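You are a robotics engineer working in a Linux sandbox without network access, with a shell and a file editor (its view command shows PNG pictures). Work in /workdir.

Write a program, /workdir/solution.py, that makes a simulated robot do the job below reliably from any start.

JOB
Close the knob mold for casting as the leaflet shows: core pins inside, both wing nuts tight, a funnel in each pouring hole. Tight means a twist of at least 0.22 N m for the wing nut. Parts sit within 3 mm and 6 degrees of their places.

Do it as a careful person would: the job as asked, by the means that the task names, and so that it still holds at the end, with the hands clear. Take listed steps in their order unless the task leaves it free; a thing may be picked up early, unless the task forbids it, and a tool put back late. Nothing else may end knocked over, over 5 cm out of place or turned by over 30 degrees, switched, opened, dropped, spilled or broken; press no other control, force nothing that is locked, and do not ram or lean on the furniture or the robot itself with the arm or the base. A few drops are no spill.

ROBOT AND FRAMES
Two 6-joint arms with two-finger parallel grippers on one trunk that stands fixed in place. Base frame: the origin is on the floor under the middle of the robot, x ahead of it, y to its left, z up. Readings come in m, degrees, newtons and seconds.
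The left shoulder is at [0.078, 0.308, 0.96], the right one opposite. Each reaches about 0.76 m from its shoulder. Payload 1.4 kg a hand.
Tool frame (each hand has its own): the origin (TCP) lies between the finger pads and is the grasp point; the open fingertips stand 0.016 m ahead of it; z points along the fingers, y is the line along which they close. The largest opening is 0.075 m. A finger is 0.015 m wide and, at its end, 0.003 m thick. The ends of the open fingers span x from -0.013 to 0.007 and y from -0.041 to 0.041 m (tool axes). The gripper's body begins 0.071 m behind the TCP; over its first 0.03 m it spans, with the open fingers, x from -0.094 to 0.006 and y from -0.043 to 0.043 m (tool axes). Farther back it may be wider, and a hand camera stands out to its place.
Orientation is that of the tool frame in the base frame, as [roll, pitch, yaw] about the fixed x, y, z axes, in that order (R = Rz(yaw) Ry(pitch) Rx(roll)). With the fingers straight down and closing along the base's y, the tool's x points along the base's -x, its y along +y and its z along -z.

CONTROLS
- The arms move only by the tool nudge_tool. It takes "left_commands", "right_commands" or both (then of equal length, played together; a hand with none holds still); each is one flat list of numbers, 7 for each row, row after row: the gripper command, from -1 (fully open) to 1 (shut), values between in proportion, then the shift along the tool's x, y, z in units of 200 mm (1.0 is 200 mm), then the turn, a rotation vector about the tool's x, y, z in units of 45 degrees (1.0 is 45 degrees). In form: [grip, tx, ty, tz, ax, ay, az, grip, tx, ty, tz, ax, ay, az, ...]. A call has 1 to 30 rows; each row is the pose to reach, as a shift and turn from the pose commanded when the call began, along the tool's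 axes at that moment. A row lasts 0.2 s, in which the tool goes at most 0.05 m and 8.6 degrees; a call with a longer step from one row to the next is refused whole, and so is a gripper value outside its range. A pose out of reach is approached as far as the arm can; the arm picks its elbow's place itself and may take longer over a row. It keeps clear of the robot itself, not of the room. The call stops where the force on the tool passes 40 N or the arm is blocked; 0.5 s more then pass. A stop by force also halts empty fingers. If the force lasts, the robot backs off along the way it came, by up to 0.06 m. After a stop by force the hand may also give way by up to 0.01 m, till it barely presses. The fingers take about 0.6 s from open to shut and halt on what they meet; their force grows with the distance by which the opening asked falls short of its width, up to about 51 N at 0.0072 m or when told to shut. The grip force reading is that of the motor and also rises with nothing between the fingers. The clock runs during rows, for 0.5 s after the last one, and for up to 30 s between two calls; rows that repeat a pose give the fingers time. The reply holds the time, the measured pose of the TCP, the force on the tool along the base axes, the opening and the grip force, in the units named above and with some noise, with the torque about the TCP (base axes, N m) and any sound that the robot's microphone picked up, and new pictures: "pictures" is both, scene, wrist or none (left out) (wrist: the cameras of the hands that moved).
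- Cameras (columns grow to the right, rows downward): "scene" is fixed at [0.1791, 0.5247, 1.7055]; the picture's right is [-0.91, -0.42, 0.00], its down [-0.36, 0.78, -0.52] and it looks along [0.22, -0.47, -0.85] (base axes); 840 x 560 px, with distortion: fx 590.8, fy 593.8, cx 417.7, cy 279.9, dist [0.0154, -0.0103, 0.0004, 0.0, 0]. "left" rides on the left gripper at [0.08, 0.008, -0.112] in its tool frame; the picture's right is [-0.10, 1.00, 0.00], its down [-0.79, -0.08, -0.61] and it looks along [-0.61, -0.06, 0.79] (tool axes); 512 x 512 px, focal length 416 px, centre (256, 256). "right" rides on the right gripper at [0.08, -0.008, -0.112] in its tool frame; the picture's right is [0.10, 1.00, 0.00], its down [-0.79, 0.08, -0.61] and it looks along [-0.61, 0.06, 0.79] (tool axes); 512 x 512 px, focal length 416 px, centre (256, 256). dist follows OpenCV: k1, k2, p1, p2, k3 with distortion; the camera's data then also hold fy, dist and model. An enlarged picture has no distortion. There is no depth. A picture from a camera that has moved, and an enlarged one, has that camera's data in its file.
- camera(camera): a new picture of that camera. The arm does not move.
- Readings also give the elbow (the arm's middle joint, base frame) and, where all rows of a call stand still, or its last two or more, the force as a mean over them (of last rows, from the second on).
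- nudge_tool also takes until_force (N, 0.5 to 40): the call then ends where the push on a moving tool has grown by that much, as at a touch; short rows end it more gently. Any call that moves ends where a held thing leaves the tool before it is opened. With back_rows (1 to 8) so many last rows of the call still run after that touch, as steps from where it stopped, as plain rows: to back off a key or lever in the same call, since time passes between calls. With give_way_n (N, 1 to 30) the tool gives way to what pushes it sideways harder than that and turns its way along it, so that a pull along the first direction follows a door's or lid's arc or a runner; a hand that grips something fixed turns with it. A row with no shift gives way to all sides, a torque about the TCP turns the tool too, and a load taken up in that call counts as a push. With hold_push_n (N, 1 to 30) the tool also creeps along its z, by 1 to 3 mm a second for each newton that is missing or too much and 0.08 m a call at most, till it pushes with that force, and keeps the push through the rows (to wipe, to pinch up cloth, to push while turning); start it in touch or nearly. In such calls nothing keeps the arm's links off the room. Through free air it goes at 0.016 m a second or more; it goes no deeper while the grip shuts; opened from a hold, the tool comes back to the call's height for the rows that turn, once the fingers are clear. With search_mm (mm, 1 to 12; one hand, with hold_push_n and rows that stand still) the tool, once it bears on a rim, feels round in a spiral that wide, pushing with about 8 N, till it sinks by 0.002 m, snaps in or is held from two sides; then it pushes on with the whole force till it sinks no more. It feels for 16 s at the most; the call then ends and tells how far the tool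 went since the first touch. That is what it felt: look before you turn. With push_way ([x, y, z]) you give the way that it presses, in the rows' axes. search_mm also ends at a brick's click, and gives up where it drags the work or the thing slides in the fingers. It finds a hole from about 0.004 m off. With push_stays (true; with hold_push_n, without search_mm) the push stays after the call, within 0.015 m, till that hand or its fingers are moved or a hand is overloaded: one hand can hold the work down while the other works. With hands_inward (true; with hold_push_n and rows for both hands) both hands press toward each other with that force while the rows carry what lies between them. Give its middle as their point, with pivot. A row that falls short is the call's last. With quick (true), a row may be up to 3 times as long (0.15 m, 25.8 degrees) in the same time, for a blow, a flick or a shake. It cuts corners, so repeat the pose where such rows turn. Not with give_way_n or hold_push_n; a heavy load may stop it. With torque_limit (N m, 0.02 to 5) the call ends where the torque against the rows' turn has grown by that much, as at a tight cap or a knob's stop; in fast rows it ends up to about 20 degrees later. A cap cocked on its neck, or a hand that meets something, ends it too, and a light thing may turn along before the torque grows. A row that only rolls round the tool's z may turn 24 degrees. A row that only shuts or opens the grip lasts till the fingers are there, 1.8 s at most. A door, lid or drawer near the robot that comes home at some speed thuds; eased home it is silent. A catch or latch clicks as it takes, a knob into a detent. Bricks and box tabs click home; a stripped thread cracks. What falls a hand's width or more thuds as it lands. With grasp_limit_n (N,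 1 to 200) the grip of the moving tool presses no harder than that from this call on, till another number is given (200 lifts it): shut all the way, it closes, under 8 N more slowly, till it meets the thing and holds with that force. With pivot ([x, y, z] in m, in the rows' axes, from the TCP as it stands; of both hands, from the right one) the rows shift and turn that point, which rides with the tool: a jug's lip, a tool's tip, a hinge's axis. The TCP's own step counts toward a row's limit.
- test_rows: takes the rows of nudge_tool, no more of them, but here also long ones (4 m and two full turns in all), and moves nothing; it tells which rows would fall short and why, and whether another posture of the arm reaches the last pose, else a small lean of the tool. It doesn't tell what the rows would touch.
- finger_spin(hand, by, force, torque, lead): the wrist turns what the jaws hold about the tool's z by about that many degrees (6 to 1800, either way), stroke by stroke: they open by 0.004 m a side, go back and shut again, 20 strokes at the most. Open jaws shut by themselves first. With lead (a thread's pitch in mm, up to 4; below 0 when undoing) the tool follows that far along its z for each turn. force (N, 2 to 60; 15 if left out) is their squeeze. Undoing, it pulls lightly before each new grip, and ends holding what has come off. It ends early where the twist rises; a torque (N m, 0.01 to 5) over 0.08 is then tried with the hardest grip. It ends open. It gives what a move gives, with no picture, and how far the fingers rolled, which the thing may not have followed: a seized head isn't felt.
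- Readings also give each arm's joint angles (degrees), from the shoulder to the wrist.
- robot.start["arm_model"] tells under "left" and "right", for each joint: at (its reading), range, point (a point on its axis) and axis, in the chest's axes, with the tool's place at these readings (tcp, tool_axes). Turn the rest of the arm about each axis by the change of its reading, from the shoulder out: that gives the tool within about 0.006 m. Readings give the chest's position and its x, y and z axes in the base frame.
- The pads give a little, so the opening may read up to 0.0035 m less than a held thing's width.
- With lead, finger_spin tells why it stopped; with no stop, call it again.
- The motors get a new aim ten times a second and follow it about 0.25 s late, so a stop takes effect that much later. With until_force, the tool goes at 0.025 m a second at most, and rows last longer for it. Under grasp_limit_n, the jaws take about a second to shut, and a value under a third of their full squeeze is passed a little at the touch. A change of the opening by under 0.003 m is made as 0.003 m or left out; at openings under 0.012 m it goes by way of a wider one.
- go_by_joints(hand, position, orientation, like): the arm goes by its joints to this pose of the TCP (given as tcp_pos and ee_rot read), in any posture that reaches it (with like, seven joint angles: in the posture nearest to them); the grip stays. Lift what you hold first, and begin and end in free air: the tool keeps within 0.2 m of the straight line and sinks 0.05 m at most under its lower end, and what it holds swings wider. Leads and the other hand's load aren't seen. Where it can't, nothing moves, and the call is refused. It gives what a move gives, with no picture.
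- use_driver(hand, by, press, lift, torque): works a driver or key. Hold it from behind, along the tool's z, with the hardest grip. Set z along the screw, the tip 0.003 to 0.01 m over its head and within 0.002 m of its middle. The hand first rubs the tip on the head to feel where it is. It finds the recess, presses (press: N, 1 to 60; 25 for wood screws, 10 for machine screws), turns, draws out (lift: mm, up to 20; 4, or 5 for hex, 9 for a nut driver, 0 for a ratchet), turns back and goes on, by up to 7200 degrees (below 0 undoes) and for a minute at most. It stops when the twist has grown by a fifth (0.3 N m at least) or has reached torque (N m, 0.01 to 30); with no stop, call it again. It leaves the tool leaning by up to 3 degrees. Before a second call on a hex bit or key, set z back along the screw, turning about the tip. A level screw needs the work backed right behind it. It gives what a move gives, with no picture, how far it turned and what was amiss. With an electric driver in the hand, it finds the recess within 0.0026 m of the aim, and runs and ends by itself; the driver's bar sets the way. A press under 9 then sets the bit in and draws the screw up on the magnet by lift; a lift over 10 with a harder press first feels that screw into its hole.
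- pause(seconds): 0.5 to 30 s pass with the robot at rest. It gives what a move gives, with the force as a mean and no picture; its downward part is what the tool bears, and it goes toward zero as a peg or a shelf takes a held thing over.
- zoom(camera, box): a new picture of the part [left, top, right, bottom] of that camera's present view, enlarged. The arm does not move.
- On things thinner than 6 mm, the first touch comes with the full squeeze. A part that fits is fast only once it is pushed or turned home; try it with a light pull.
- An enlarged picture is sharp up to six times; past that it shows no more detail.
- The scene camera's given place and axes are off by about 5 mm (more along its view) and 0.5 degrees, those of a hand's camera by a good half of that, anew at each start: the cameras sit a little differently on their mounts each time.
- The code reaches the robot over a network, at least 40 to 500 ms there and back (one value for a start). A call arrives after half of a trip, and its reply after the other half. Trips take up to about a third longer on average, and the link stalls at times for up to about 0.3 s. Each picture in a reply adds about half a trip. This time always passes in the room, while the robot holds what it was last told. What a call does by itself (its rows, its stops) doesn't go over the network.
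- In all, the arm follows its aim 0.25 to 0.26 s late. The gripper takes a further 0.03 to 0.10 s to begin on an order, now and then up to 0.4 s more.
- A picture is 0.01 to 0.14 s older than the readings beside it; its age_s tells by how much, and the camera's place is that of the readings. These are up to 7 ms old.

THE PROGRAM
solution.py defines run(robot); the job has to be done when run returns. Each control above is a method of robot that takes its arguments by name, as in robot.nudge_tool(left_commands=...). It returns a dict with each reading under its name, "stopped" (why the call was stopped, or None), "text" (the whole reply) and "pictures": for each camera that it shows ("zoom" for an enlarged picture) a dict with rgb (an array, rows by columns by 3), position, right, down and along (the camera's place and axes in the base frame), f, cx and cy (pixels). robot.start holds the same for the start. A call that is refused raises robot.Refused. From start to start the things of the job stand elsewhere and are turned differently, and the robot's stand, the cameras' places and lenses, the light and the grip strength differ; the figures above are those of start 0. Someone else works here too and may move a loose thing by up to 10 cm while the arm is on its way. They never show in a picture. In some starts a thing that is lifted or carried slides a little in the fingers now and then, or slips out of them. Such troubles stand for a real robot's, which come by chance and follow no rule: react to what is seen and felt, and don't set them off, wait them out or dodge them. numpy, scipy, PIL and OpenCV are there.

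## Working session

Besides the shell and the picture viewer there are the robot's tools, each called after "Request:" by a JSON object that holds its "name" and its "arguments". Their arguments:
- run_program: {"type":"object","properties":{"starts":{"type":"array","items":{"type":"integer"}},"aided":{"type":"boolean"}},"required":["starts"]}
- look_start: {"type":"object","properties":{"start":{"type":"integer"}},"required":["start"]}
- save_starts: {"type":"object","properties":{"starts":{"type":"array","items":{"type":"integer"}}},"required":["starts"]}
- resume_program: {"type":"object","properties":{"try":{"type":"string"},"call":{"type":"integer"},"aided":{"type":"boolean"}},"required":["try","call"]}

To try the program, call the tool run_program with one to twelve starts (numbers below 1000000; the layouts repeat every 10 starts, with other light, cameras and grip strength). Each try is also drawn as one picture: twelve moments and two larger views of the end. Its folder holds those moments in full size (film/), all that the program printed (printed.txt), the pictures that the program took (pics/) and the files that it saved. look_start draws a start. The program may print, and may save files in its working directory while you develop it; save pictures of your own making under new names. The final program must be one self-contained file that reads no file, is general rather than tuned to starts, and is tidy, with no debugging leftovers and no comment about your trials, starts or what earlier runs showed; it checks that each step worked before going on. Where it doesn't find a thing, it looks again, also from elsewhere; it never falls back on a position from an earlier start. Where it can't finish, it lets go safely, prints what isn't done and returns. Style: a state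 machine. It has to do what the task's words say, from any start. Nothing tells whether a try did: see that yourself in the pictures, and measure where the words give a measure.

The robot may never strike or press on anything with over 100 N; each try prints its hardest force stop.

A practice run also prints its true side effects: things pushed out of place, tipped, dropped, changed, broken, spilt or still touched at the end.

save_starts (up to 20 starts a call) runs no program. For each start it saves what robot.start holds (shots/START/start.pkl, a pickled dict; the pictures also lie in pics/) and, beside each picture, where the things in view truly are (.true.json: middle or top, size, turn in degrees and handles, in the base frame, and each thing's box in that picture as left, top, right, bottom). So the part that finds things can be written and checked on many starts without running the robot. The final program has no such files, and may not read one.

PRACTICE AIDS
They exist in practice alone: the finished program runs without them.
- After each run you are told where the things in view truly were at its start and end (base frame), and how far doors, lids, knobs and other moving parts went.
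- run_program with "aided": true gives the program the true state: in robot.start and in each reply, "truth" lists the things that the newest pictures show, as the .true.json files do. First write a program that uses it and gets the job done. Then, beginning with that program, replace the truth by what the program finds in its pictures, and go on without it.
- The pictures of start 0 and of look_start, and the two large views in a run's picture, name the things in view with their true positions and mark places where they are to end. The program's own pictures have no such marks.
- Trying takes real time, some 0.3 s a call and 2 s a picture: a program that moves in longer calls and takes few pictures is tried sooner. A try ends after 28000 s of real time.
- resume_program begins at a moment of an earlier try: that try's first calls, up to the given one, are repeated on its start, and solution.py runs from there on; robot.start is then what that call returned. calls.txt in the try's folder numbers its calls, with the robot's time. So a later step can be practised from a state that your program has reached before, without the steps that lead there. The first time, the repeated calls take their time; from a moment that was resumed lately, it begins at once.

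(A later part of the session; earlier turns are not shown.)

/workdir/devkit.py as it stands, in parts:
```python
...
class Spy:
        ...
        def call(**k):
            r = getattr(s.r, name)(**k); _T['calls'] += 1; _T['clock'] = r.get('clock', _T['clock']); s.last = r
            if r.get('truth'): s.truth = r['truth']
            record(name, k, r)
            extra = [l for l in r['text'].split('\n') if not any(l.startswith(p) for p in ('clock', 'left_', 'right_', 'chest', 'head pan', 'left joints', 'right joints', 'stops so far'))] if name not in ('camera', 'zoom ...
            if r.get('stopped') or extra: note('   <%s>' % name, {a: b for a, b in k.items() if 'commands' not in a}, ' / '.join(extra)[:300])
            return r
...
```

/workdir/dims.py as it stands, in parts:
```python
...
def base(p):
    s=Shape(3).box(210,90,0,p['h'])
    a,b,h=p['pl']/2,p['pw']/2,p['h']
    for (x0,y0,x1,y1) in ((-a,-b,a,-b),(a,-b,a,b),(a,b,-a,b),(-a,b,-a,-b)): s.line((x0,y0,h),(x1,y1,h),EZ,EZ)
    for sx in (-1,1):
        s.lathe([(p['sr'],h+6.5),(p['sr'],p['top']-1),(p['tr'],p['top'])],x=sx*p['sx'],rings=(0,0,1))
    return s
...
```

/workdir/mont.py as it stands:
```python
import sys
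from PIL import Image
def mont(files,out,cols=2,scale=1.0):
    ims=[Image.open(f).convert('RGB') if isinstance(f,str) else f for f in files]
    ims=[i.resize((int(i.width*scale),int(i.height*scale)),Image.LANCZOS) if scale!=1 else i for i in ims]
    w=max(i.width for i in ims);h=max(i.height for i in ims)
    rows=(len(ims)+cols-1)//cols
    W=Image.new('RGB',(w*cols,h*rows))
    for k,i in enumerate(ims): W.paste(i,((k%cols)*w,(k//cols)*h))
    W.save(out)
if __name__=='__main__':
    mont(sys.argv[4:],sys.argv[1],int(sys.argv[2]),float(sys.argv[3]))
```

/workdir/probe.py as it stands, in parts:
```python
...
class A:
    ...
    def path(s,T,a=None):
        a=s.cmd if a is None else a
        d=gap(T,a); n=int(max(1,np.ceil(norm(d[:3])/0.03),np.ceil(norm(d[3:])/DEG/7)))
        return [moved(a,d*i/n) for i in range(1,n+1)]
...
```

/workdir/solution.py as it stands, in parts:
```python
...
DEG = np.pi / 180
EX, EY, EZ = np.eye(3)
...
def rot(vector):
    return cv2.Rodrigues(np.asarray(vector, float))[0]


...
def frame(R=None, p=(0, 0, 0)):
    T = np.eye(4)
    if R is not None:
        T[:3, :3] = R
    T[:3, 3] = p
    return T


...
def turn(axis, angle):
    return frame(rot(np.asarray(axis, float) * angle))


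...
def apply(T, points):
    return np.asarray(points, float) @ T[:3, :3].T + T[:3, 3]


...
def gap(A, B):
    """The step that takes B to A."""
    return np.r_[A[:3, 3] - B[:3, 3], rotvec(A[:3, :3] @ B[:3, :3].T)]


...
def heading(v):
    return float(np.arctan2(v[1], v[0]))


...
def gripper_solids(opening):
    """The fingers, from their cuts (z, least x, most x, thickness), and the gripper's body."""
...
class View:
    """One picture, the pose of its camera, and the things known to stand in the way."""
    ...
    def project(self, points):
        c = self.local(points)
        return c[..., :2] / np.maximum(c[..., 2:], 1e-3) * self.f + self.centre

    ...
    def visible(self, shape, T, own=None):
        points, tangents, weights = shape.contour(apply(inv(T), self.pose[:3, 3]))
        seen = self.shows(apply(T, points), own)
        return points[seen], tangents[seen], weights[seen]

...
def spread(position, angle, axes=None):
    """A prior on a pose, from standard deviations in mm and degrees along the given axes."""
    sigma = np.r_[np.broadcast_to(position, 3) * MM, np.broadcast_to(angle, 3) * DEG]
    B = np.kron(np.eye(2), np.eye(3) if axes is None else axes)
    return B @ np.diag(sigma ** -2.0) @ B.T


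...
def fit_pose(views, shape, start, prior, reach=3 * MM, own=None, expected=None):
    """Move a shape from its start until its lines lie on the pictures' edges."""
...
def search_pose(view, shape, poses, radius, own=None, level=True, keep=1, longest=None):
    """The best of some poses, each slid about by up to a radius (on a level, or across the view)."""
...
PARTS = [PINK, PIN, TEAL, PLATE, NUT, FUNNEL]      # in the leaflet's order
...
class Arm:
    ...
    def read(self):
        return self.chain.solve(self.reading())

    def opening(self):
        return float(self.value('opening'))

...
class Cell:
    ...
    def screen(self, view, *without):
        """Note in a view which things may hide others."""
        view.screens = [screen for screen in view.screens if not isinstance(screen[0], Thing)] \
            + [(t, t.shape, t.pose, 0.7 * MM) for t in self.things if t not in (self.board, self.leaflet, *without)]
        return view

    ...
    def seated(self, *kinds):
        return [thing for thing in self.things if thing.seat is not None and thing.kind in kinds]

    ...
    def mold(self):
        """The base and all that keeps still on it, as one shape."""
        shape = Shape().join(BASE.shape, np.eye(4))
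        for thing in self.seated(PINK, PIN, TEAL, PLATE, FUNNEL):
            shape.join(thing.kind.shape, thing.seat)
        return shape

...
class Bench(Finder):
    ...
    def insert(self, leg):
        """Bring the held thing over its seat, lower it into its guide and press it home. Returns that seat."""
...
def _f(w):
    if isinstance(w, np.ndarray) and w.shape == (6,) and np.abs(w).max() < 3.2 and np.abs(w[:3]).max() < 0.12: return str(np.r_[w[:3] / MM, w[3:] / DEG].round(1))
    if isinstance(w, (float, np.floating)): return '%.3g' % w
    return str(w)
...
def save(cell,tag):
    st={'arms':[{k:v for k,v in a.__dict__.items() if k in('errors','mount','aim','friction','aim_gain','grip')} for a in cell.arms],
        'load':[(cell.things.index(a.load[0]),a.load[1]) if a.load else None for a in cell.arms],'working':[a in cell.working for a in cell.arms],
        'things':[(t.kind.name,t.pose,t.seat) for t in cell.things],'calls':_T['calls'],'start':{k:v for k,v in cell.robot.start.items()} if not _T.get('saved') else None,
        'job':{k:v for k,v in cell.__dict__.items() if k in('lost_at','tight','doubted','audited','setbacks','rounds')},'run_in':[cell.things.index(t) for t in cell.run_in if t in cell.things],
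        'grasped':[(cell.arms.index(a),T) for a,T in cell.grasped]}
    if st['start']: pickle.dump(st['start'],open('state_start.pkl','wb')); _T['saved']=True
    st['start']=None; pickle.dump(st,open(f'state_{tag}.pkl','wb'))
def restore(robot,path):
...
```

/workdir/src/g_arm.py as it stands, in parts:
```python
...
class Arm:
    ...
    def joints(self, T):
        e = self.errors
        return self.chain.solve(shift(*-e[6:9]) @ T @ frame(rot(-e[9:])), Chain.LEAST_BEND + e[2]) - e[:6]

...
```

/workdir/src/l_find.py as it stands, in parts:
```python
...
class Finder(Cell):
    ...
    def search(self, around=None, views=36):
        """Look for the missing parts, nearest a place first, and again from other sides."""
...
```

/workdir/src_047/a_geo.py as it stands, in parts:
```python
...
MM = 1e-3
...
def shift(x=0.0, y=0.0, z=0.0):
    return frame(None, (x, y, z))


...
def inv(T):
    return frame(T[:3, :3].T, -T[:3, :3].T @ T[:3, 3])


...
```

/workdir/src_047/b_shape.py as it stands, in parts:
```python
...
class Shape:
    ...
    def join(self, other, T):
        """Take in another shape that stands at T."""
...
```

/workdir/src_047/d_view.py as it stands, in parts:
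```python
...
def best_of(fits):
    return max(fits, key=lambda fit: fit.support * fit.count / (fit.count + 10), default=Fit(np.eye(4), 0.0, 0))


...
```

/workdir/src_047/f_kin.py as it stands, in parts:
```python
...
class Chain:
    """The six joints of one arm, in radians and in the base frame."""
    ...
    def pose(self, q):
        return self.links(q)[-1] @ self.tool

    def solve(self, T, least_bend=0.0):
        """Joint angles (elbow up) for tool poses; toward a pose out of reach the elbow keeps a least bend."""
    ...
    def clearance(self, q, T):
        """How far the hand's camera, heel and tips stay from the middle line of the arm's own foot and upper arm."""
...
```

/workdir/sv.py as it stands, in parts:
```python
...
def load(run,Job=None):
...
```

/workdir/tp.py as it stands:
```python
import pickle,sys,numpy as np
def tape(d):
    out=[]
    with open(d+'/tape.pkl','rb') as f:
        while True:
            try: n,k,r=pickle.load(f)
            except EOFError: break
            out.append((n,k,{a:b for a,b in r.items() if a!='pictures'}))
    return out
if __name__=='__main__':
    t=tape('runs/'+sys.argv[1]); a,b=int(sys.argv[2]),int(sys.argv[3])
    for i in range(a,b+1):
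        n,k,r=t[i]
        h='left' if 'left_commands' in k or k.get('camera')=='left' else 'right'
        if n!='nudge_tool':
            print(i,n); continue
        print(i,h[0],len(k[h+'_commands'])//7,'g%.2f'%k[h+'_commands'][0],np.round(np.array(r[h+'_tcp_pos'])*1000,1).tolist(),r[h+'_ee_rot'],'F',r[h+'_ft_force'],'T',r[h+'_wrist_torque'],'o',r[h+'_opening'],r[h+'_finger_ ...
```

```bash
cd /workdir && cat > cmd.py <<'EOF'
import sys,numpy as np
from tp import tape
import solution as S
from solution import *
def trail(runs,hand):
    t=[]
    for r,n in runs:
        x=tape('runs/'+r); t+= x[(1 if t else 0):n]
    ch=Chain(t[0][2],hand)
    rd=lambda r:frame(Rotation.from_euler('xyz',r[hand+'_ee_rot'],degrees=True).as_matrix(),r[hand+'_tcp_pos'])
    C=rd(t[0][2]); out={}
    for i,(n,k,r) in enumerate(t):
        if hand+'_commands' in k:
            rows=np.reshape(k[hand+'_commands'],(-1,7)); P=[C@frame(rot(x[4:]*45*DEG),x[1:4]*0.2) for x in rows]; C=P[-1]
            rs=bool(r['stopped'] or 'out of reach' in r['text'])
            if rs: C=rd(r)
            Q=ch.solve(np.array(P))
            out[i]=(n,len(rows),rs,ch.solve(C),ch.solve(rd(r)),Q[:,2].min(),r)
        elif n=='pause': out[i]=(n,0,False,ch.solve(C),ch.solve(rd(r)),0,r)
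    return out
if __name__=='__main__':
    o=trail([('047_start80',572),('048_start80',None)],'left')
    for i,(n,c,rs,qc,qr,mb,r) in o.items():
        if int(sys.argv[1])<=i<=int(sys.argv[2]): print(i,n[:5],c,'RESET'*rs,'cmd-read',np.round((qc-qr)/DEG,1),'bend %.0f min %.0f'%(qr[2]/DEG,mb/DEG),'j3',r['left_joint angles'][2],r['left_ft_force'])
EOF
python3 cmd.py 560 600; python3 cmd.py 770 812; cat src/f_kin.py | sed -n 1,70p
```

```text
573 nudge 19  cmd-read [ 0.1  0.7 -1.1  0.5  0.  -0.3] bend 43 min 42 j3 0.0 [-8.1, 3.3, -1.1]
576 nudge 21  cmd-read [-0.3 -0.3  0.1 -0.   0.2  0.2] bend 55 min 35 j3 0.0 [5.3, -1.4, 1.4]
577 nudge 2  cmd-read [-0.1 -0.7  0.6 -0.9 -0.7  0.2] bend 59 min 58 j3 0.0 [1.3, -0.4, 1.5]
578 nudge 1  cmd-read [-0.2  0.9  0.2 -0.6 -0.5  0.2] bend 60 min 60 j3 0.0 [2.0, -0.4, 0.9]
579 nudge 2  cmd-read [-0.2  0.3  0.  -0.   0.3 -0.5] bend 50 min 50 j3 0.0 [-5.4, 0.7, -2.7]
580 nudge 10  cmd-read [-0.3 -0.6  0.1 -0.5 -0.8 -0.6] bend 79 min 50 j3 0.0 [2.3, -0.5, 1.5]
582 nudge 14  cmd-read [ 0.2 -2.3  1.8 -1.6  0.3 -0.2] bend 40 min 35 j3 0.0 [8.3, -2.6, 1.0]
585 nudge 8  cmd-read [ 0.2 -1.7  1.  -0.7 -0.3 -0.1] bend 46 min 35 j3 0.0 [7.4, -4.9, 1.3]
587 pause 0  cmd-read [ 0.2 -1.7  1.  -0.7 -0.3 -0.1] bend 46 min 0 j3 0.0 [6.1, -5.0, 0.0]
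590 nudge 10  cmd-read [-0.3 -1.4  0.5 -0.9  0.4 -0.1] bend 44 min 37 j3 0.0 [9.1, -3.8, 1.8]
592 pause 0  cmd-read [-0.3 -1.6  0.8 -0.6  0.4 -0. ] bend 43 min 0 j3 0.0 [7.2, -4.0, 0.5]
595 nudge 22  cmd-read [-0.3 -0.1  0.3 -0.6  0.1  0.3] bend 55 min 36 j3 0.0 [0.0, 0.4, 0.1]
596 nudge 2  cmd-read [-0.1  0.   0.6 -0.9 -0.5  0.3] bend 59 min 58 j3 0.0 [4.9, -1.3, 0.8]
597 nudge 30  cmd-read [ 0.1 -0.8  0.8 -1.9  0.9 -0.8] bend 51 min 48 j3 0.0 [-5.4, 2.5, 0.0]
598 nudge 26  cmd-read [-0.4 -0.7  0.6 -1.5  0.8 -0.7] bend 59 min 48 j3 0.0 [5.8, -5.1, 0.8]
599 nudge 5  cmd-read [-0.   1.2 -2.1  1.6 -0.4  0.3] bend 44 min 42 j3 0.0 [-6.9, 4.6, -1.2]
770 nudge 5  cmd-read [-0.1  1.4 -2.7  6.4  0.2  0.3] bend 43 min 41 j3 0.0 [-9.4, 4.4, -3.2]
773 pause 0  cmd-read [-0.1  1.3 -2.3  6.3  0.3  0.3] bend 43 min 0 j3 0.0 [-7.5, 4.0, -3.8]
775 nudge 18  cmd-read [ 0.1 -1.6  1.7 -1.5 -0.2  0.4] bend 42 min 34 j3 0.0 [7.1, -6.8, 1.4]
777 pause 0  cmd-read [ 0.1 -1.4  0.9 -0.8 -0.2  0.4] bend 42 min 0 j3 0.0 [7.0, -4.5, 1.8]
780 nudge 22  cmd-read [-0.3 -1.4  0.4 -0.3 -0.2  0. ] bend 45 min 34 j3 0.0 [5.8, -4.3, 1.2]
781 nudge 2  cmd-read [-0.3  0.3  0.9 -0.7 -0.2 -0.5] bend 49 min 48 j3 0.0 [2.7, -1.3, 1.8]
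782 nudge 1  cmd-read [-0.2 -1.3 -0.1  0.5 -0.2 -0.4] bend 50 min 50 j3 0.0 [1.2, -2.5, 0.5]
783 nudge 2  cmd-read [-0.2  1.6 -1.1  1.4 -0.2 -0.3] bend 39 min 38 j3 0.0 [-8.7, 4.3, -3.1]
784 nudge 10  cmd-read [-0.4 -0.7  1.3  0.3 -0.6 -0.5] bend 77 min 38 j3 0.0 [3.1, -1.3, 1.6]
786 pause 0  cmd-read [-0.4 -0.7 -0.1  0.4 -0.5 -0.6] bend 78 min 0 j3 0.0 [2.9, -1.0, 0.9]
788 nudge 14  cmd-read [ 0.1 -1.6  0.8 -1.   0.2 -0.3] bend 41 min 35 j3 0.0 [9.2, -3.7, 0.0]
790 pause 0  cmd-read [ 0.1 -1.1  0.5 -0.8  0.3 -0.3] bend 41 min 0 j3 0.0 [4.9, -1.5, 0.3]
793 nudge 8  cmd-read [-0.  -0.7  0.2 -0.3 -0.1 -0.2] bend 48 min 35 j3 0.0 [7.1, -6.1, 1.1]
795 pause 0  cmd-read [ 0.  -0.7  0.3 -0.2  0.  -0.2] bend 48 min 0 j3 0.0 [5.9, -4.0, 1.4]
798 nudge 9  cmd-read [ 0.  -3.1  3.  -2.6 -0.1  0.1] bend 41 min 34 j3 0.0 [4.2, -2.7, 0.4]
800 pause 0  cmd-read [ 0.  -2.9  2.4 -1.7 -0.1  0. ] bend 42 min 0 j3 0.0 [8.6, -4.0, 1.0]
803 nudge 18  cmd-read [-0.4 -1.6  1.5 -0.5  0.2  0.2] bend 46 min 35 j3 0.0 [5.6, -0.5, 1.3]
804 nudge 2  cmd-read [-0.3  0.3  0.7 -0.9  0.3  0.3] bend 52 min 50 j3 0.0 [1.3, -1.3, -0.9]
805 nudge 1  cmd-read [-0.1 -1.6  0.9 -0.7  0.2  0.2] bend 49 min 50 j3 0.0 [-0.6, 1.1, -1.5]
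806 nudge 2  cmd-read [-0.1  1.3 -1.1  8.6  0.2  0. ] bend 37 min 35 j3 0.0 [-9.8, 3.6, -3.6]
807 nudge 11  cmd-read [-0.1 -1.   1.3 -0.6 -0.3 -0.2] bend 76 min 35 j3 0.0 [5.1, -0.9, 0.8]
809 nudge 14  cmd-read [ 0.1 -1.3  1.2 -0.5  0.2 -0.3] bend 49 min 41 j3 0.0 [6.4, -2.7, 1.8]
811 nudge 10  cmd-read [-0.3 -1.5  1.  -0.7  0.3  0.5] bend 55 min 50 j3 0.0 [5.0, -2.0, 0.5]


# ---------------------------------------------------------------- arm kinematics

class Chain:
    """The six joints of one arm, in radians and in the base frame."""

    USED = [0, 1, 3, 4, 5, 6]
    LEAST_BEND = 22 * DEG       # the arm doesn't follow its aim well with a straighter elbow
    MOST_SWAY = 58 * DEG        # or with the hand bent farther to the side

    def __init__(self, start, hand):
        model = start['arm_model'][hand]
        chest = frame(np.array(start['chest axes'], float).T, start['chest position'])
        self.at = np.array(model['at'])[self.USED] * DEG
        self.range = np.array(model['range'])[self.USED] * DEG
        self.points = apply(chest, np.array(model['point'])[self.USED])
        self.axes = unit(np.array(model['axis'])[self.USED] @ chest[:3, :3].T)
        self.twists = np.zeros((6, 4, 4))
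        self.twists[:, :3, :3] = np.cross(np.eye(3), self.axes[:, None])
        self.twists[:, :3, 3] = np.cross(self.points, self.axes)
        U, _, V = np.linalg.svd(np.array(model['tool_axes'], float).T)
        self.tool = chest @ frame(U @ V, model['tcp'])
        foot, shoulder, elbow, wrist = self.points[:4]
        self.foot = np.array([foot[0], foot[1], shoulder[2]])
        self.lead = norm((shoulder - foot)[:2])
        self.upper, self.fore = norm(elbow - shoulder), norm(wrist - elbow)
        cross = self.points[4] + self.axes[4] * np.dot(self.points[5] - self.points[4], self.axes[4])
        self.neck = norm(cross - wrist)
        self.cross = apply(inv(self.tool), cross)
        self.signs = np.array([np.sign(self.axes[0][2]), 1, 1, 1, 0, -np.sign(self.axes[5] @ self.tool[:3, 2])])
        self.signs[4] = np.sign(self.axes[4] @ np.cross(self.tool[:3, 2], self.axes[3]))
        self.zero = np.zeros(6)
        self.zero = wrap(self.at - self.solve(self.tool))
        self.range[4] = np.clip(self.range[4], self.zero[4] - self.MOST_SWAY, self.zero[4] + self.MOST_SWAY)
        self.limits = self.range.T + ((4 * DEG,), (-4 * DEG,))
        self.limits[0, 2] = self.zero[2] + self.LEAST_BEND

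    def links(self, q):
        """How each joint's link has moved from where the model has it."""
        angle = (q - self.at)[..., None, None]
        turns = np.eye(4) + np.sin(angle) * self.twists + (1 - np.cos(angle)) * (self.twists @ self.twists)
        return list(accumulate(np.moveaxis(turns, -3, 0), np.matmul))

    def pose(self, q):
        return self.links(q)[-1] @ self.tool

    def solve(self, T, least_bend=0.0):
        """Joint angles (elbow up) for tool poses; toward a pose out of reach the elbow keeps a least bend."""
        x, z = T[..., :3, 0], T[..., :3, 2]
        cross = T[..., :3, :3] @ self.cross + T[..., :3, 3] - self.foot
        bearing = np.arctan2(cross[..., 1], cross[..., 0])
        out = np.stack([np.cos(bearing), np.sin(bearing), 0 * bearing], -1)
        side = np.cross(EZ, out)
        lean = np.arcsin(np.clip((z * side).sum(-1), -1, 1))
        dip = np.arctan2((z * out).sum(-1), z[..., 2]) % (2 * np.pi)
        r = (cross * out).sum(-1) - self.neck * np.sin(dip) - self.lead
        h = cross[..., 2] - self.neck * np.cos(dip)
        fold = (r * r + h * h - self.upper ** 2 - self.fore ** 2) / (2 * self.upper * self.fore)
        bend = np.arccos(np.clip(fold, -1, np.cos(least_bend)))
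        lift = np.arctan2(r, h) - np.arctan2(self.fore * np.sin(bend), self.upper + self.fore * np.cos(bend))
        back = unit(np.cross(side, z))
        roll = np.arctan2((np.cross(x, back) * z).sum(-1), (x * back).sum(-1))
        return np.stack([bearing, lift, bend, dip - lift - bend, lean, roll], -1) * self.signs + self.zero

    def room(self, q):
        """How far (radians) the tightest joint is from its limit; a straight elbow counts as a limit."""
        room = np.minimum(q - self.range[:, 0], self.range[:, 1] - q).min(-1)
        return np.minimum(room, q[..., 2] - self.zero[2] - self.LEAST_BEND - DEG)
```

```bash
cd /workdir && cat > t.py <<'EOF'
import pickle,glob,re,numpy as np
np.set_printoptions(precision=2,suppress=True,linewidth=200)
for d in sorted(glob.glob('runs/047_*'))+['runs/048_start80']:
    fs=sorted(glob.glob(d+'/state_c*.pkl'),key=lambda f:int(re.search(r'_c(\d+)',f).group(1)))
    F=np.degrees([[a['friction'] for a in pickle.load(open(f,'rb'))['arms']] for f in fs])
    print(d[-11:],'L med',np.median(F[:,0],0),'max',F[:,0].max(0),'R med',np.median(F[:,1],0),'max',F[:,1].max(0))
EOF
python3 t.py; sed -n '/def headroom/,$p' src/f_kin.py
```

```text
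047_start80 L med [0.24 0.81 0.4  0.42 0.44 0.27] max [0.71 1.5  0.68 1.03 1.14 0.36] R med [0.28 0.72 0.32 0.51 0.44 0.43] max [0.35 1.17 0.5  0.53 0.5  0.47]
047_start81 L med [0.18 0.86 0.56 0.37 0.37 0.36] max [0.21 0.96 0.79 0.51 0.41 0.41] R med [0.18 0.85 0.4  0.29 0.44 0.29] max [0.31 0.96 0.59 0.51 0.51 0.35]
047_start82 L med [0.18 0.86 0.5  0.32 0.42 0.41] max [0.28 0.95 0.86 0.69 0.46 0.49] R med [0.19 0.88 0.32 0.37 0.35 0.35] max [0.21 1.18 0.46 0.43 0.4  0.36]
047_start83 L med [0.22 0.77 0.34 0.36 0.38 0.25] max [0.36 0.93 0.48 0.45 0.57 0.31] R med [0.14 0.73 0.55 0.42 0.29 0.24] max [0.17 0.82 0.59 0.42 0.35 0.31]
047_start84 L med [0.26 0.92 0.6  0.35 0.32 0.27] max [0.31 1.19 0.91 0.6  0.42 0.35] R med [0.25 0.93 0.52 0.38 0.46 0.33] max [0.33 1.16 0.78 0.64 0.55 0.39]
047_start85 L med [0.21 0.67 0.41 0.43 0.49 0.45] max [0.31 0.94 0.48 0.78 0.67 0.53] R med [0.21 0.71 0.42 0.4  0.46 0.41] max [0.26 0.84 0.7  0.42 0.52 0.45]
047_start86 L med [0.24 0.7  0.44 0.48 0.4  0.31] max [0.33 1.05 0.53 0.94 0.46 0.37] R med [0.48 0.85 0.75 0.45 0.1  0.1 ] max [0.48 0.9  0.78 0.46 0.7  0.21]
047_start87 L med [0.23 0.82 0.59 0.32 0.36 0.31] max [0.28 0.85 0.8  0.53 0.5  0.45] R med [0.16 0.76 0.65 0.59 0.24 0.38] max [0.34 1.02 0.86 0.72 0.28 0.43]
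047_start88 L med [0.13 0.75 0.69 0.53 0.29 0.33] max [0.25 0.91 1.01 0.64 0.47 0.38] R med [0.67 0.77 1.08 0.98 0.64 0.58] max [1.12 0.86 1.47 1.25 0.96 0.75]
047_start89 L med [0.21 0.65 0.51 0.45 0.5  0.4 ] max [0.24 0.72 0.56 0.87 1.02 0.52] R med [0.3  0.7  0.64 0.42 0.38 0.36] max [0.32 0.76 0.68 0.45 0.42 0.4 ]
048_start80 L med [0.2  1.14 0.89 0.77 0.31 0.26] max [0.24 1.44 1.39 1.5  0.47 0.36] R med [0.11 1.01 0.16 0.24 0.31 0.38] max [0.18 1.01 0.34 0.38 0.37 0.5 ]
    def headroom(self, q, opening):
        """How far the fingers and the gripper's body stay from the zone that the robot keeps clear round its stand."""
        points = [(x * MM, side * (opening / 2 + thick * MM), z * MM, 1)
                  for z, *ends, thick in FINGER_CUTS for x in ends for side in (-1, 1)]
        world = points @ np.swapaxes(self.pose(q), -1, -2)
        return np.maximum(world[..., 0] - STAND_X - 10 * MM, world[..., 2] - STAND_Z - 28 * MM).min(-1)

    def jacobian(self, q):
        links = np.array(self.links(q))
        T, axes = links[-1] @ self.tool, np.einsum('nij,nj->ni', links[:, :3, :3], self.axes)
        points = np.einsum('nij,nj->ni', links[:, :3, :3], self.points) + links[:, :3, 3]
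        return np.vstack([np.cross(axes, T[:3, 3] - points).T, axes.T])
```

```bash
cd /workdir && sed -n '/def clearance/,/def headroom/p' src/f_kin.py; cat > t.py <<'EOF'
from cmd import *
import importlib.util
EOF
mv cmd.py cmdtrail.py; cat > t.py <<'EOF'
from cmdtrail import *
np.set_printoptions(precision=1,suppress=True,linewidth=200)
o=trail([('047_start80',572),('048_start80',None)],'left')
t0=tape('runs/047_start80')[0][2]; ch=Chain(t0,'left')
print(np.degrees(ch.range).T)
for i,(n,c,rs,qc,qr,mb,r) in o.items():
    d=(qc-qr)/DEG
    if np.abs(d).max()>3.3 and abs(r['left_ft_force'][2])<8: print(i,n[:5],c,'d',d,'cmd',qc/DEG,'clear %.0f'%(ch.clearance(qc,ch.pose(qc))/MM),r['left_wrist_torque'])
EOF
python3 t.py | head -40
```

```text
    def clearance(self, q, T):
        """How far the hand's camera, heel and tips stay from the middle line of the arm's own foot and upper arm."""
        bearing, lift = np.moveaxis(((q - self.zero) * self.signs)[..., :2], -1, 0)
        upper = np.stack([np.sin(lift) * np.cos(bearing), np.sin(lift) * np.sin(bearing), np.cos(lift)], -1)
        gaps = []
        for point in ((0.08, 0, -0.112), (-0.08, 0, -0.085), (0, 0, 0)):
            p = T[..., :3, :3] @ point + T[..., :3, 3] - self.foot
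            for way, length in ((upper, self.upper), (-EZ, 0.1)):
                along = np.clip((p * way).sum(-1, keepdims=True), 0, length)
                gaps.append(np.linalg.norm(p - along * way, axis=-1))
        return np.min(gaps, axis=0)

    def headroom(self, q, opening):
[[-148.  -88.    2.  -88.   32. -118.]
 [ 173.  118.  175.   88.  148.  118.]]
389 nudge 14 d [ 0.1 -0.4 -0.  -3.7 -0.7 -1.5] cmd [ 27.   49.7  58.4  63.5  88.8 -99.9] clear 338 [-0.05, 0.0, 0.02]
392 nudge 14 d [ 0.  -0.4  0.9 -6.1  0.2 -1.6] cmd [ 27.   49.9  58.5  63.4  89.  -99.9] clear 338 [-0.05, 0.15, 0.05]
395 nudge 14 d [ 0.2 -0.3  1.  -3.5 -0.6 -1. ] cmd [ 27.   50.1  59.   63.2  89.  -99.9] clear 338 [-0.01, 0.12, 0.09]
396 nudge 5 d [-0.2  1.2 -1.2  4.6  0.2  0.4] cmd [ 26.5  56.3  40.7  78.9  89.9 -80.6] clear 304 [-0.17, -0.3, -0.01]
399 pause 0 d [-0.1  0.7 -0.2  5.   0.2  0.2] cmd [ 26.5  56.3  40.7  78.9  89.9 -80.6] clear 304 [-0.16, -0.33, -0.02]
625 nudge 5 d [-0.2  0.9 -1.1  3.9 -0.2  0.2] cmd [ 26.5  56.6  40.   77.5  87.8 -80.5] clear 307 [-0.14, -0.22, 0.04]
627 pause 0 d [-0.1  0.8 -1.   3.8 -0.1  0.2] cmd [ 26.5  56.6  40.   77.5  87.8 -80.5] clear 307 [-0.13, -0.22, 0.03]
737 nudge 5 d [ 0.   1.1 -1.   5.4  0.1  0.3] cmd [ 26.6  57.9  37.9  78.1  88.9 -81. ] clear 307 [-0.19, -0.37, 0.01]
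739 pause 0 d [-0.   1.  -1.   5.3  0.1  0.3] cmd [ 26.6  57.9  37.9  78.1  88.9 -81. ] clear 307 [-0.16, -0.35, 0.0]
769 nudge 26 d [-0.2 -0.7  0.3 -5.3 -0.5 -1.2] cmd [ 26.5  49.8  59.1  62.7  88.9 -99.9] clear 339 [0.06, 0.08, 0.0]
770 nudge 5 d [-0.1  1.4 -2.7  6.4  0.2  0.3] cmd [ 26.5  56.1  40.7  81.   89.6 -80.5] clear 300 [-0.23, -0.35, -0.03]
773 pause 0 d [-0.1  1.3 -2.3  6.3  0.3  0.3] cmd [ 26.5  56.1  40.7  81.   89.6 -80.5] clear 300 [-0.18, -0.31, -0.04]
806 nudge 2 d [-0.1  1.3 -1.1  8.6  0.2  0. ] cmd [17.  57.  35.5 80.4 89.6 86.1] clear 309 [-0.21, -0.58, -0.03]
838 nudge 2 d [ 0.1  4.2  0.3  3.8  1.  -0.3] cmd [20.6 59.9 52.6 62.  90.2 17.3] clear 244 [0.07, 0.08, 0.05]
840 nudge 1 d [-0.   4.   0.7  4.3  1.1 -0.2] cmd [21.8 60.6 51.3 64.2 90.   3.7] clear 232 [0.05, -0.05, 0.02]
849 nudge 5 d [-0.1  0.8 -3.6  2.9 -0.2  1.4] cmd [ 24.8  59.9  34.5  75.   87.6 -34.1] clear 230 [-0.03, -0.05, -0.08]
851 pause 0 d [ 0.   0.8 -4.   2.8 -0.1  1.4] cmd [ 24.8  59.9  34.5  75.   87.6 -34.1] clear 230 [-0.03, -0.09, -0.04]
860 nudge 3 d [-0.3  3.3 -5.   3.1  0.1  0.4] cmd [ 33.5  59.5  34.5  67.3  88.3 101.9] clear 331 [-0.06, -0.02, -0.03]
883 nudge 2 d [-0.1  3.1 -4.2  5.   0.5  0.6] cmd [ 23.8  59.   32.1  76.8  89.8 -26.5] clear 214 [-0.11, -0.24, -0.01]
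979 nudge 5 d [-0.1  1.1 -1.2  4.3  0.2  0.2] cmd [ 26.5  55.3  40.5  78.5  88.7 -80.6] clear 305 [-0.19, -0.23, -0.05]
981 pause 0 d [ 0.   1.1 -0.7  4.4  0.3  0.2] cmd [ 26.5  55.3  40.5  78.5  88.7 -80.6] clear 305 [-0.13, -0.29, -0.05]
```

```bash
cd /workdir && cat > t.py <<'EOF'
from cmdtrail import *
import pickle
R=[]
for s in range(80,90):
  for h in ('left','right'):
    o=trail([('047_start%d'%s,None)],h)
    prev=None
    for i,(n,c,rs,qc,qr,mb,r) in o.items():
        if n=='pause' or rs: continue
        R.append([s,h=='left',i,*qc/DEG,*(qc-qr)/DEG,r[h+'_tcp_pos'][2],c])
R=np.array(R); pickle.dump(R,open('trail.pkl','wb'))
hi=R[R[:,15]>0.875]
print(len(hi))
print('rows: J4 cmd; cols |J6| 0..120 by 20: n, median d4, p90 |d4|')
for a in range(50,90,5):
    print(a,' | '.join('%3d %4.1f %4.1f'%(m.sum(),np.median(hi[m,12]) if m.any() else 0,np.percentile(abs(hi[m,12]),90) if m.any() else 0) for b in range(0,120,20) for m in [(hi[:,6]>=a)&(hi[:,6]<a+5)&(abs(hi[:,8])>=b)&(abs(hi[:,8])<b+20)]))
print('rows: J4 cmd; cols elbow 30..100 by 12')
for a in range(50,90,5):
    print(a,' | '.join('%3d %4.1f %4.1f'%(m.sum(),np.median(hi[m,12]) if m.any() else 0,np.percentile(abs(hi[m,12]),90) if m.any() else 0) for b in range(30,102,12) for m in [(hi[:,6]>=a)&(hi[:,6]<a+5)&(hi[:,5]>=b)&(hi[:,5]<b+12)]))
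EOF
python3 t.py
```

```text
2093
rows: J4 cmd; cols |J6| 0..120 by 20: n, median d4, p90 |d4|
50  23 -0.1  1.8 |   5 -0.4  0.8 |  19 -0.3  0.8 |  40 -0.0  0.9 |  46 -0.3  0.8 |  13  0.0  0.9
55  41  0.1  2.0 |  21  0.3  2.2 |  13 -0.2  0.9 |  34 -0.1  1.0 |  65 -0.2  0.7 |  32 -0.2  0.8
60  27  0.2  1.7 |  14  0.6  2.1 |  32  0.3  1.9 |  59  0.1  1.1 | 111 -0.1  0.8 |  31 -0.1  1.1
65  66  0.1  0.7 |  12  0.2  0.8 |  27  0.1  1.4 |  73  0.3  1.1 |  89  0.1  1.1 |  29 -0.4  1.1
70 328  0.3  0.9 |   5 -0.3  1.2 |  10  0.7  3.8 |  15  0.3  0.9 |  69  0.2  0.7 |  39  0.1  0.8
75  70  0.3  2.3 |   5  0.5  1.0 |   4  0.4  0.8 |  19  0.4  1.4 |  44  0.1  1.0 |  22 -0.1  0.8
80  37 -0.0  3.0 |   8  0.0  0.7 |  12 -0.8  2.9 |  13  0.1  2.2 |  21  0.4  1.6 |   2 -0.2  0.7
85   6  2.1  2.8 |   3  3.0  3.2 |   1  1.5  1.5 |   1  1.3  1.3 |   0  0.0  0.0 |   0  0.0  0.0
rows: J4 cmd; cols elbow 30..100 by 12
50   1  0.0  0.0 |  20 -0.1  1.9 |  32 -0.1  0.9 |  22 -0.1  0.9 |  15 -0.2  0.8 |  19 -0.3  0.5
55   5  0.4  1.2 |  31  0.3  2.4 |  20 -0.2  0.8 |  22 -0.1  0.8 |  29 -0.2  1.0 |  41 -0.3  0.7
60   9  0.6  1.8 |  35  0.8  2.3 |  45  0.0  1.5 |  32  0.1  0.5 |  44  0.0  0.8 |  60 -0.1  0.8
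65  13  0.4  1.6 |  38 -0.1  1.8 |  55  0.1  1.1 |  59 -0.1  0.7 |  33  0.2  0.7 |  39  0.2  0.9
70   7 -0.2  1.5 |  52  0.1  1.3 |  46  0.2  1.0 |  21  0.3  0.5 |  17 -0.2  0.6 |   9  0.3  1.3
75  20  0.1  4.7 |  62  0.0  1.0 |  26 -0.0  0.9 |   4  0.5  0.6 |   0  0.0  0.0 |   4  0.3  2.4
80  54 -0.1  2.6 |  21  0.4  0.8 |   8  0.3  0.6 |   5 -0.0  1.9 |   2 -0.2  0.5 |   3  0.0  1.9
85   3  3.0  3.2 |   3  2.0  2.9 |   1  2.3  2.3 |   4  1.0  2.1 |   0  0.0  0.0 |   0  0.0  0.0
```

```bash
cd /workdir && ls runs/048_start80/pics | grep png | awk -F_ '$1>800 && $1<822' | tr '\n' ' '; python3 mont.py v/a.png 3 0.9 runs/048_start80/pics/{801,808,810,812,814,816}_left.png
```

```text
802_left.png 804_left.png 805_zoom.png 812_left.png 814_left.png 815_zoom.png 817_left.png 819_left.png 820_zoom.png Traceback (most recent call last):
  File "/workdir/mont.py", line 12, in <module>
    mont(sys.argv[4:],sys.argv[1],int(sys.argv[2]),float(sys.argv[3]))
    ~~~~^^^^^^^^^^^^^^^^^^^^^^^^^^^^^^^^^^^^^^^^^^^^^^^^^^^^^^^^^^^^^^
  File "/workdir/mont.py", line 4, in mont
    ims=[Image.open(f).convert('RGB') if isinstance(f,str) else f for f in files]
         ~~~~~~~~~~^^^
    fp = builtins.open(filename, "rb")
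FileNotFoundError: [Errno 2] No such file or directory: 'runs/048_start80/pics/801_left.png'
```

```bash
cd /workdir && cat > pic.py <<'EOF'
"""pic.py run offset call call... -> v/a.png of the pictures in the tape"""
import pickle,sys,cv2,numpy as np
from PIL import Image
from mont import mont
want=[int(a)-int(sys.argv[2]) for a in sys.argv[3:]]; ims=[]
with open('runs/'+sys.argv[1]+'/tape.pkl','rb') as f:
    for i in range(max(want)+1):
        n,k,r=pickle.load(f)
        if i in want:
            for c,p in r['pictures'].items():
                ims.append(Image.fromarray(cv2.imdecode(p['rgb'],-1)).resize((512,512))); print(i,n,c,p.get('age_s'),np.round(p['position'],4))
mont(ims,'v/a.png',min(3,len(ims)),0.9)
EOF
cat mont.py | tail -3; python3 pic.py 048_start80 571 801 808 810 812 814 816
```

```text
    W.save(out)
if __name__=='__main__':
    mont(sys.argv[4:],sys.argv[1],int(sys.argv[2]),float(sys.argv[3]))
230 camera left 0.021 [0.4365 0.1536 0.9687]
237 camera left 0.015 [0.3876 0.0931 1.0724]
239 camera left 0.026 [0.4069 0.1645 0.9882]
241 camera left 0.022 [0.4024 0.1019 0.9964]
243 camera left 0.02 [0.4583 0.2043 1.0038]
245 camera left 0.024 [0.4584 0.0272 1.0999]
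```

View /workdir/v/a.png

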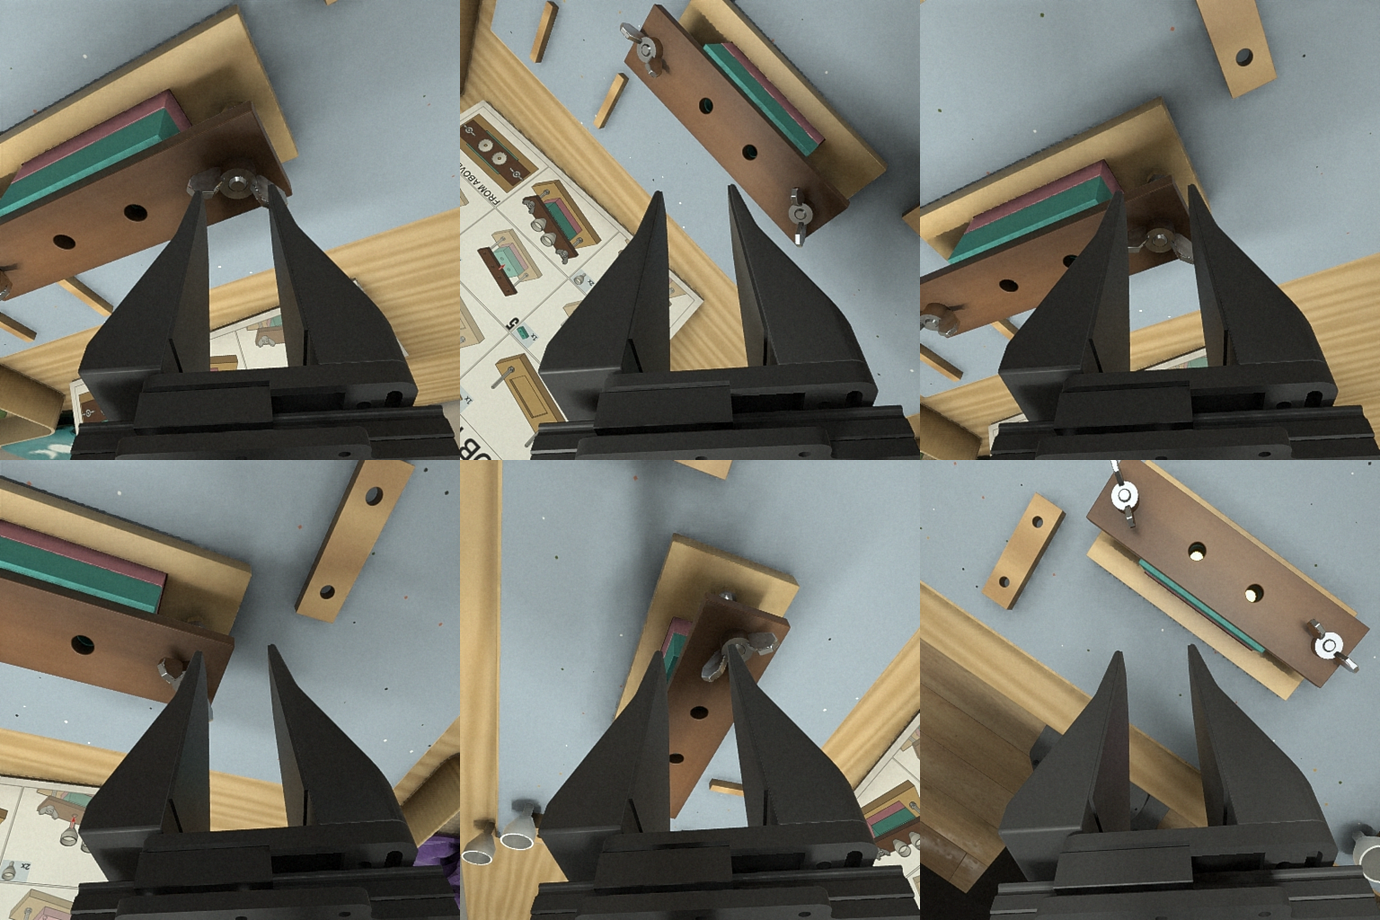

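```bash
cd /workdir && cat > off.py <<'EOF'
"""offline: job,arm,view = at(run, offset, state_call, call)"""
import os; os.environ['OMP_NUM_THREADS']='1'
import pickle,cv2,numpy as np
import solution as S
from solution import *
from PIL import Image
S.note=lambda *w: print('  note',' '.join(S._f(x) for x in w))
class R: pass
def entry(run,i):
    with open('runs/'+run+'/tape.pkl','rb') as f:
        last=None
        for j in range(i+1):
            n,k,r=pickle.load(f)
            if 'left_tcp_pos' in r and n not in('camera','zoom'): last=r
    for p in r['pictures'].values(): p['rgb']=cv2.imdecode(p['rgb'],-1)
    return n,k,r,last
def at(run,offset,state,call):
    n,k,r,last=entry(run,call-offset)
    rb=R(); rb.start=last; job=restore(rb,'runs/%s/state_c%d.pkl'%(run,state))
    arm=[a for a in job.arms if a.hand==k['camera']][0]
    view=View(list(r['pictures'].values())[0],arm.pose()@arm.mount); view.screens.append((arm,gripper_solids(arm.opening()),arm.pose(),MM))
    return job,arm,view
def draw(view,items):
    img=view.rgb.copy()
    for col,(shape,T) in zip([(255,0,0),(0,255,0),(255,255,0),(0,0,255)],items):
        for u,v in view.project(apply(T,view.visible(shape,T)[0])): cv2.circle(img,(int(u*16),int(v*16)),11,col,-1,cv2.LINE_AA,4)
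    return Image.fromarray(img)
EOF
cat > t.py <<'EOF'
from off import *
job,arm,view=at('048_start80',571,806,808)
print(job.base.pose[:3,3],heading(job.base.pose[:3,0])/DEG, arm.read()/DEG)
shape=job.mold(); start=job.base.pose
job.screen(view,job.base,*job.seated(*PARTS))
turns=[start@turn(EZ,a*DEG) for a in range(-6,7,2)]
for m,T in search_pose(view,shape,turns,0.02,keep=4): print(m,S._f(gap(T,start)))
for m,T in search_pose(view,shape,turns,0.05,keep=4): print('wide',m,S._f(gap(T,start)))
f=fit_pose([view],shape,search_pose(view,shape,turns,0.05,keep=4)[0][1],spread(15,3),6*MM); print(f.support,S._f(gap(f.pose,start)))
draw(view,[(shape,start),(shape,f.pose)]).resize((1000,1000),Image.LANCZOS).save('v/a.png')
EOF
python3 t.py && python3 tp.py 048_start80 236 236 j && python3 - <<'EOF'
import sys; sys.path.insert(0,'/workdir')
import os; os.chdir('/workdir')
from off import *
for c in (808,810,812,816):
    n,k,r,last=entry('048_start80',c-571); print(c,[x for x in r if x!='pictures'][:30] if c==808 else '', r.get('left_tcp_pos'), last['left_tcp_pos'], r.get('left_ee_rot'), last['left_ee_rot'])
EOF
```

```text
[0.52 0.05 0.75] 90.12352263628384 [14.63 31.58 76.12 52.58 63.11 59.54]
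0.2142310679470193 [ 7.2  0.3  0.  -0.  -0.  -2. ]
0.19480776697074184 [ 5.2 -1.4  0.  -0.1 -0.  -6. ]
0.1923965859459665 [9.1 8.1 0.  0.  0.  0. ]
0.18887180714684002 [9.2 4.1 0.  0.  0.  2. ]
wide 0.508882478255782 [-43.8  15.9   0.    0.    0.    0. ]
wide 0.4936879149775381 [-45.   14.7   0.    0.    0.    2. ]
wide 0.4790178415266388 [-44.9  14.7   0.   -0.   -0.   -2. ]
wide 0.446630133219036 [-45.   14.7   0.   -0.   -0.   -4. ]
0.5955729166666667 [-43.9  16.2  -1.    0.6   1.1  -0.1]
236 l 11 g0.31 [475.7, 78.7, 966.9] [-148.9, -11.3, -143.0] F [5.1, -0.9, 0.8] T [0.06, 0.0, 0.04] o 0.0256 0.0  [14.7, 31.5, 0.0, 76.3, 52.5, 63.1, 59.6]
808 ['stopped', 'text', 'taken', 'truth'] None [0.4757, 0.0787, 0.9669] None [-148.9, -11.3, -143.0]
810  None [0.4912, 0.122, 0.888] None [-179.0, 7.0, 158.8]
812  None [0.491, 0.1213, 0.8921] None [-175.1, 4.3, -156.6]
816  None [0.4466, 0.0144, 0.9637] None [175.0, -28.0, 41.3]
```

View /workdir/v/a.png

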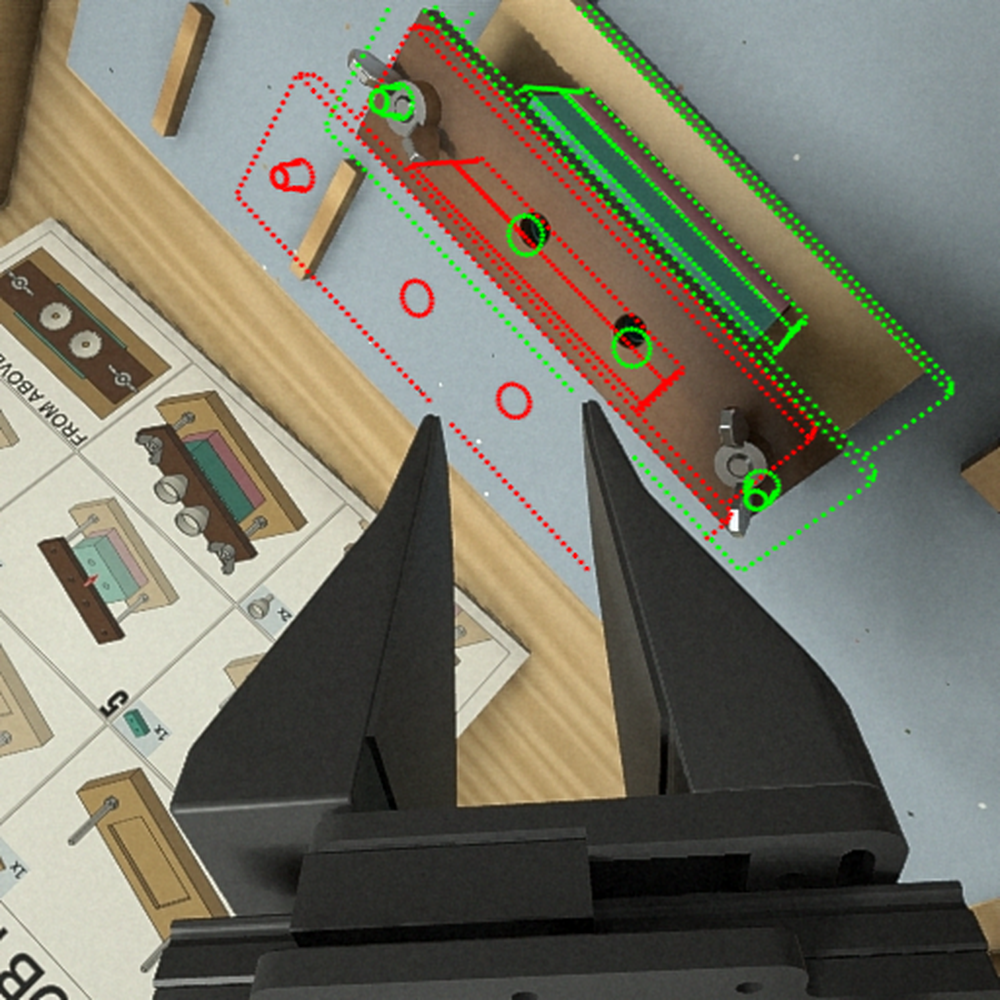

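```bash
cd /workdir && cat > t.py <<'EOF'
from off import *
from scipy.optimize import least_squares
job,arm,view=at('048_start80',571,806,808)
shape=job.mold(); start=job.base.pose; print(start[:3,3]*1000)
job.screen(view,job.base,*job.seated(*PARTS))
st=[shift(-0.044,0.016,dz)@start@turn(EZ,a*DEG) for a in range(-6,7,2) for dz in (-0.02,-0.03,-0.04,-0.05)]
f=best_of(fit_pose([view],shape,T,spread(30,10),6*MM) for m,T in search_pose(view,shape,st,0.05,keep=6)); print(f.support,S._f(gap(f.pose,start)))
f=fit_pose([view],shape,f.pose,spread(30,10),3*MM); print(f.support,S._f(gap(f.pose,start)))
cam=start@inv(f.pose)@view.pose; print('true cam',cam[:3,3],'assumed',view.pose[:3,3], 'joints true - read',(arm.joints(cam@inv(arm.mount))-arm.read())/DEG)
n,k,r,last=entry('048_start80',808-571); p=list(r['pictures'].values())[0]; print({a:b for a,b in p.items() if a!='rgb'}); print(r['text'],r['taken'])
print(last['text'])
EOF
python3 t.py
```

```text
[520.78  50.6  754.11]
0.9354918847300432 [-41.   10.5 -30.2   1.    4.6   0.1]
0.9354918847300432 [-41.   10.5 -30.2   1.    4.6   0.1]
true cam [0.4  0.1  1.09] assumed [0.39 0.11 1.07] joints true - read [ 0.23  1.46 -7.96  1.7   0.09  0.14]
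{'position': array([0.39, 0.09, 1.07]), 'right': array([-0.52,  0.68, -0.52]), 'down': array([0.55, 0.73, 0.4 ]), 'along': array([ 0.65, -0.08, -0.75]), 'f': 415.8, 'cx': 256.0, 'cy': 256.0, 'age_s': 0.015}
taken 
clock: 1732.9
left_tcp_pos: [0.4757, 0.0787, 0.9669]
left_ee_rot: [-148.9, -11.3, -143.0]
left_ft_force: [5.1, -0.9, 0.8]
left_mean force: [5.04, -1.54, 1.42]
left_wrist_torque: [0.06, 0.0, 0.04]
left_opening: 0.0256
left_finger_force: 0.0
left_joint angles: [14.7, 31.5, 0.0, 76.3, 52.5, 63.1, 59.6]
left_elbow: [0.2129, 0.26, 1.185]
right_tcp_pos: [0.2422, -0.4507, 0.9745]
right_ee_rot: [-180.0, 2.1, 137.1]
right_ft_force: [-0.5, 0.6, 0.2]
right_mean force: [-0.04, 0.17, -0.09]
right_wrist_torque: [-0.04, 0.0, 0.0]
right_opening: 0.0258
right_finger_force: 0.1
right_joint angles: [-40.0, -0.1, 0.0, 105.6, 72.4, 90.1, 2.9]
right_elbow: [0.075, -0.3129, 1.2242]
left joints allow a turn about the tool's z of: [180.0, -50.0]
chest position: [0.0, -0.0001, 0.96]
chest axes: [[1.0, 0.0, 0.0], [0.0, 1.0, 0.0], [0.0, 0.0, 1.0]]
```

```bash
cd /workdir && cat > t.py <<'EOF'
from cmdtrail import *
np.set_printoptions(precision=1,suppress=True,linewidth=200)
o=trail([('047_start80',572),('048_start80',None)],'left')
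t=tape('runs/048_start80'); ch=Chain(tape('runs/047_start80')[0][2],'left')
for c in (804,805,806,807):
    C=ch.pose(o[c-1][3]); n,k,r=t[c-571]
    rows=np.reshape(k['left_commands'],(-1,7)); P=[C@frame(rot(x[4:]*45*DEG),x[1:4]*0.2) for x in rows]
    print(c,'clock',t[c-572][2].get('clock'),r['clock']); print(ch.solve(np.array(P))/DEG); print('read',r['left_joint angles'])
print([ (i+571,t[i][2].get('clock')) for i in range(236,247)])
EOF
python3 t.py
```

```text
804 clock 1726.7 1727.8
[[17.1 53.3 49.9 68.  89.4 86. ]
 [17.  56.  52.3 66.  89.5 86.1]]
read [17.3, 55.7, 0.0, 51.6, 66.9, 89.2, 85.7]
805 clock 1727.8 1728.7
[[17.  53.4 49.7 67.9 89.6 86.1]]
read [17.1, 54.9, 0.0, 48.7, 68.7, 89.3, 86.0]
806 clock 1728.7 1729.8
[[17.  55.9 42.6 74.4 89.6 86.1]
 [17.  57.  35.5 80.4 89.6 86.1]]
read [17.1, 55.8, 0.0, 36.4, 72.0, 89.5, 86.1]
807 clock 1729.8 1732.9
[[17.  57.  35.5 80.4 89.6 86.1]
 [16.8 54.  39.3 74.7 87.5 84.1]
 [16.5 50.9 43.3 68.9 85.4 82.1]
 [16.2 47.5 48.9 66.1 81.6 78.3]
 [15.9 44.1 54.6 63.3 77.9 74.5]
 [15.5 40.8 60.3 60.5 74.1 70.7]
 [15.2 37.4 66.  57.6 70.4 67. ]
 [14.8 34.  71.7 54.8 66.6 63.2]
 [14.5 30.6 77.4 52.  62.8 59.4]
 [14.5 30.6 77.4 52.  62.8 59.4]
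 [14.5 30.6 77.4 52.  62.8 59.4]]
read [14.7, 31.5, 0.0, 76.3, 52.5, 63.1, 59.6]
[(807, 1732.9), (808, None), (809, 1739.5), (810, None), (811, 1743.3), (812, None), (813, 1748.7), (814, None), (815, 1754.3), (816, None), (817, 1763.8)]
```

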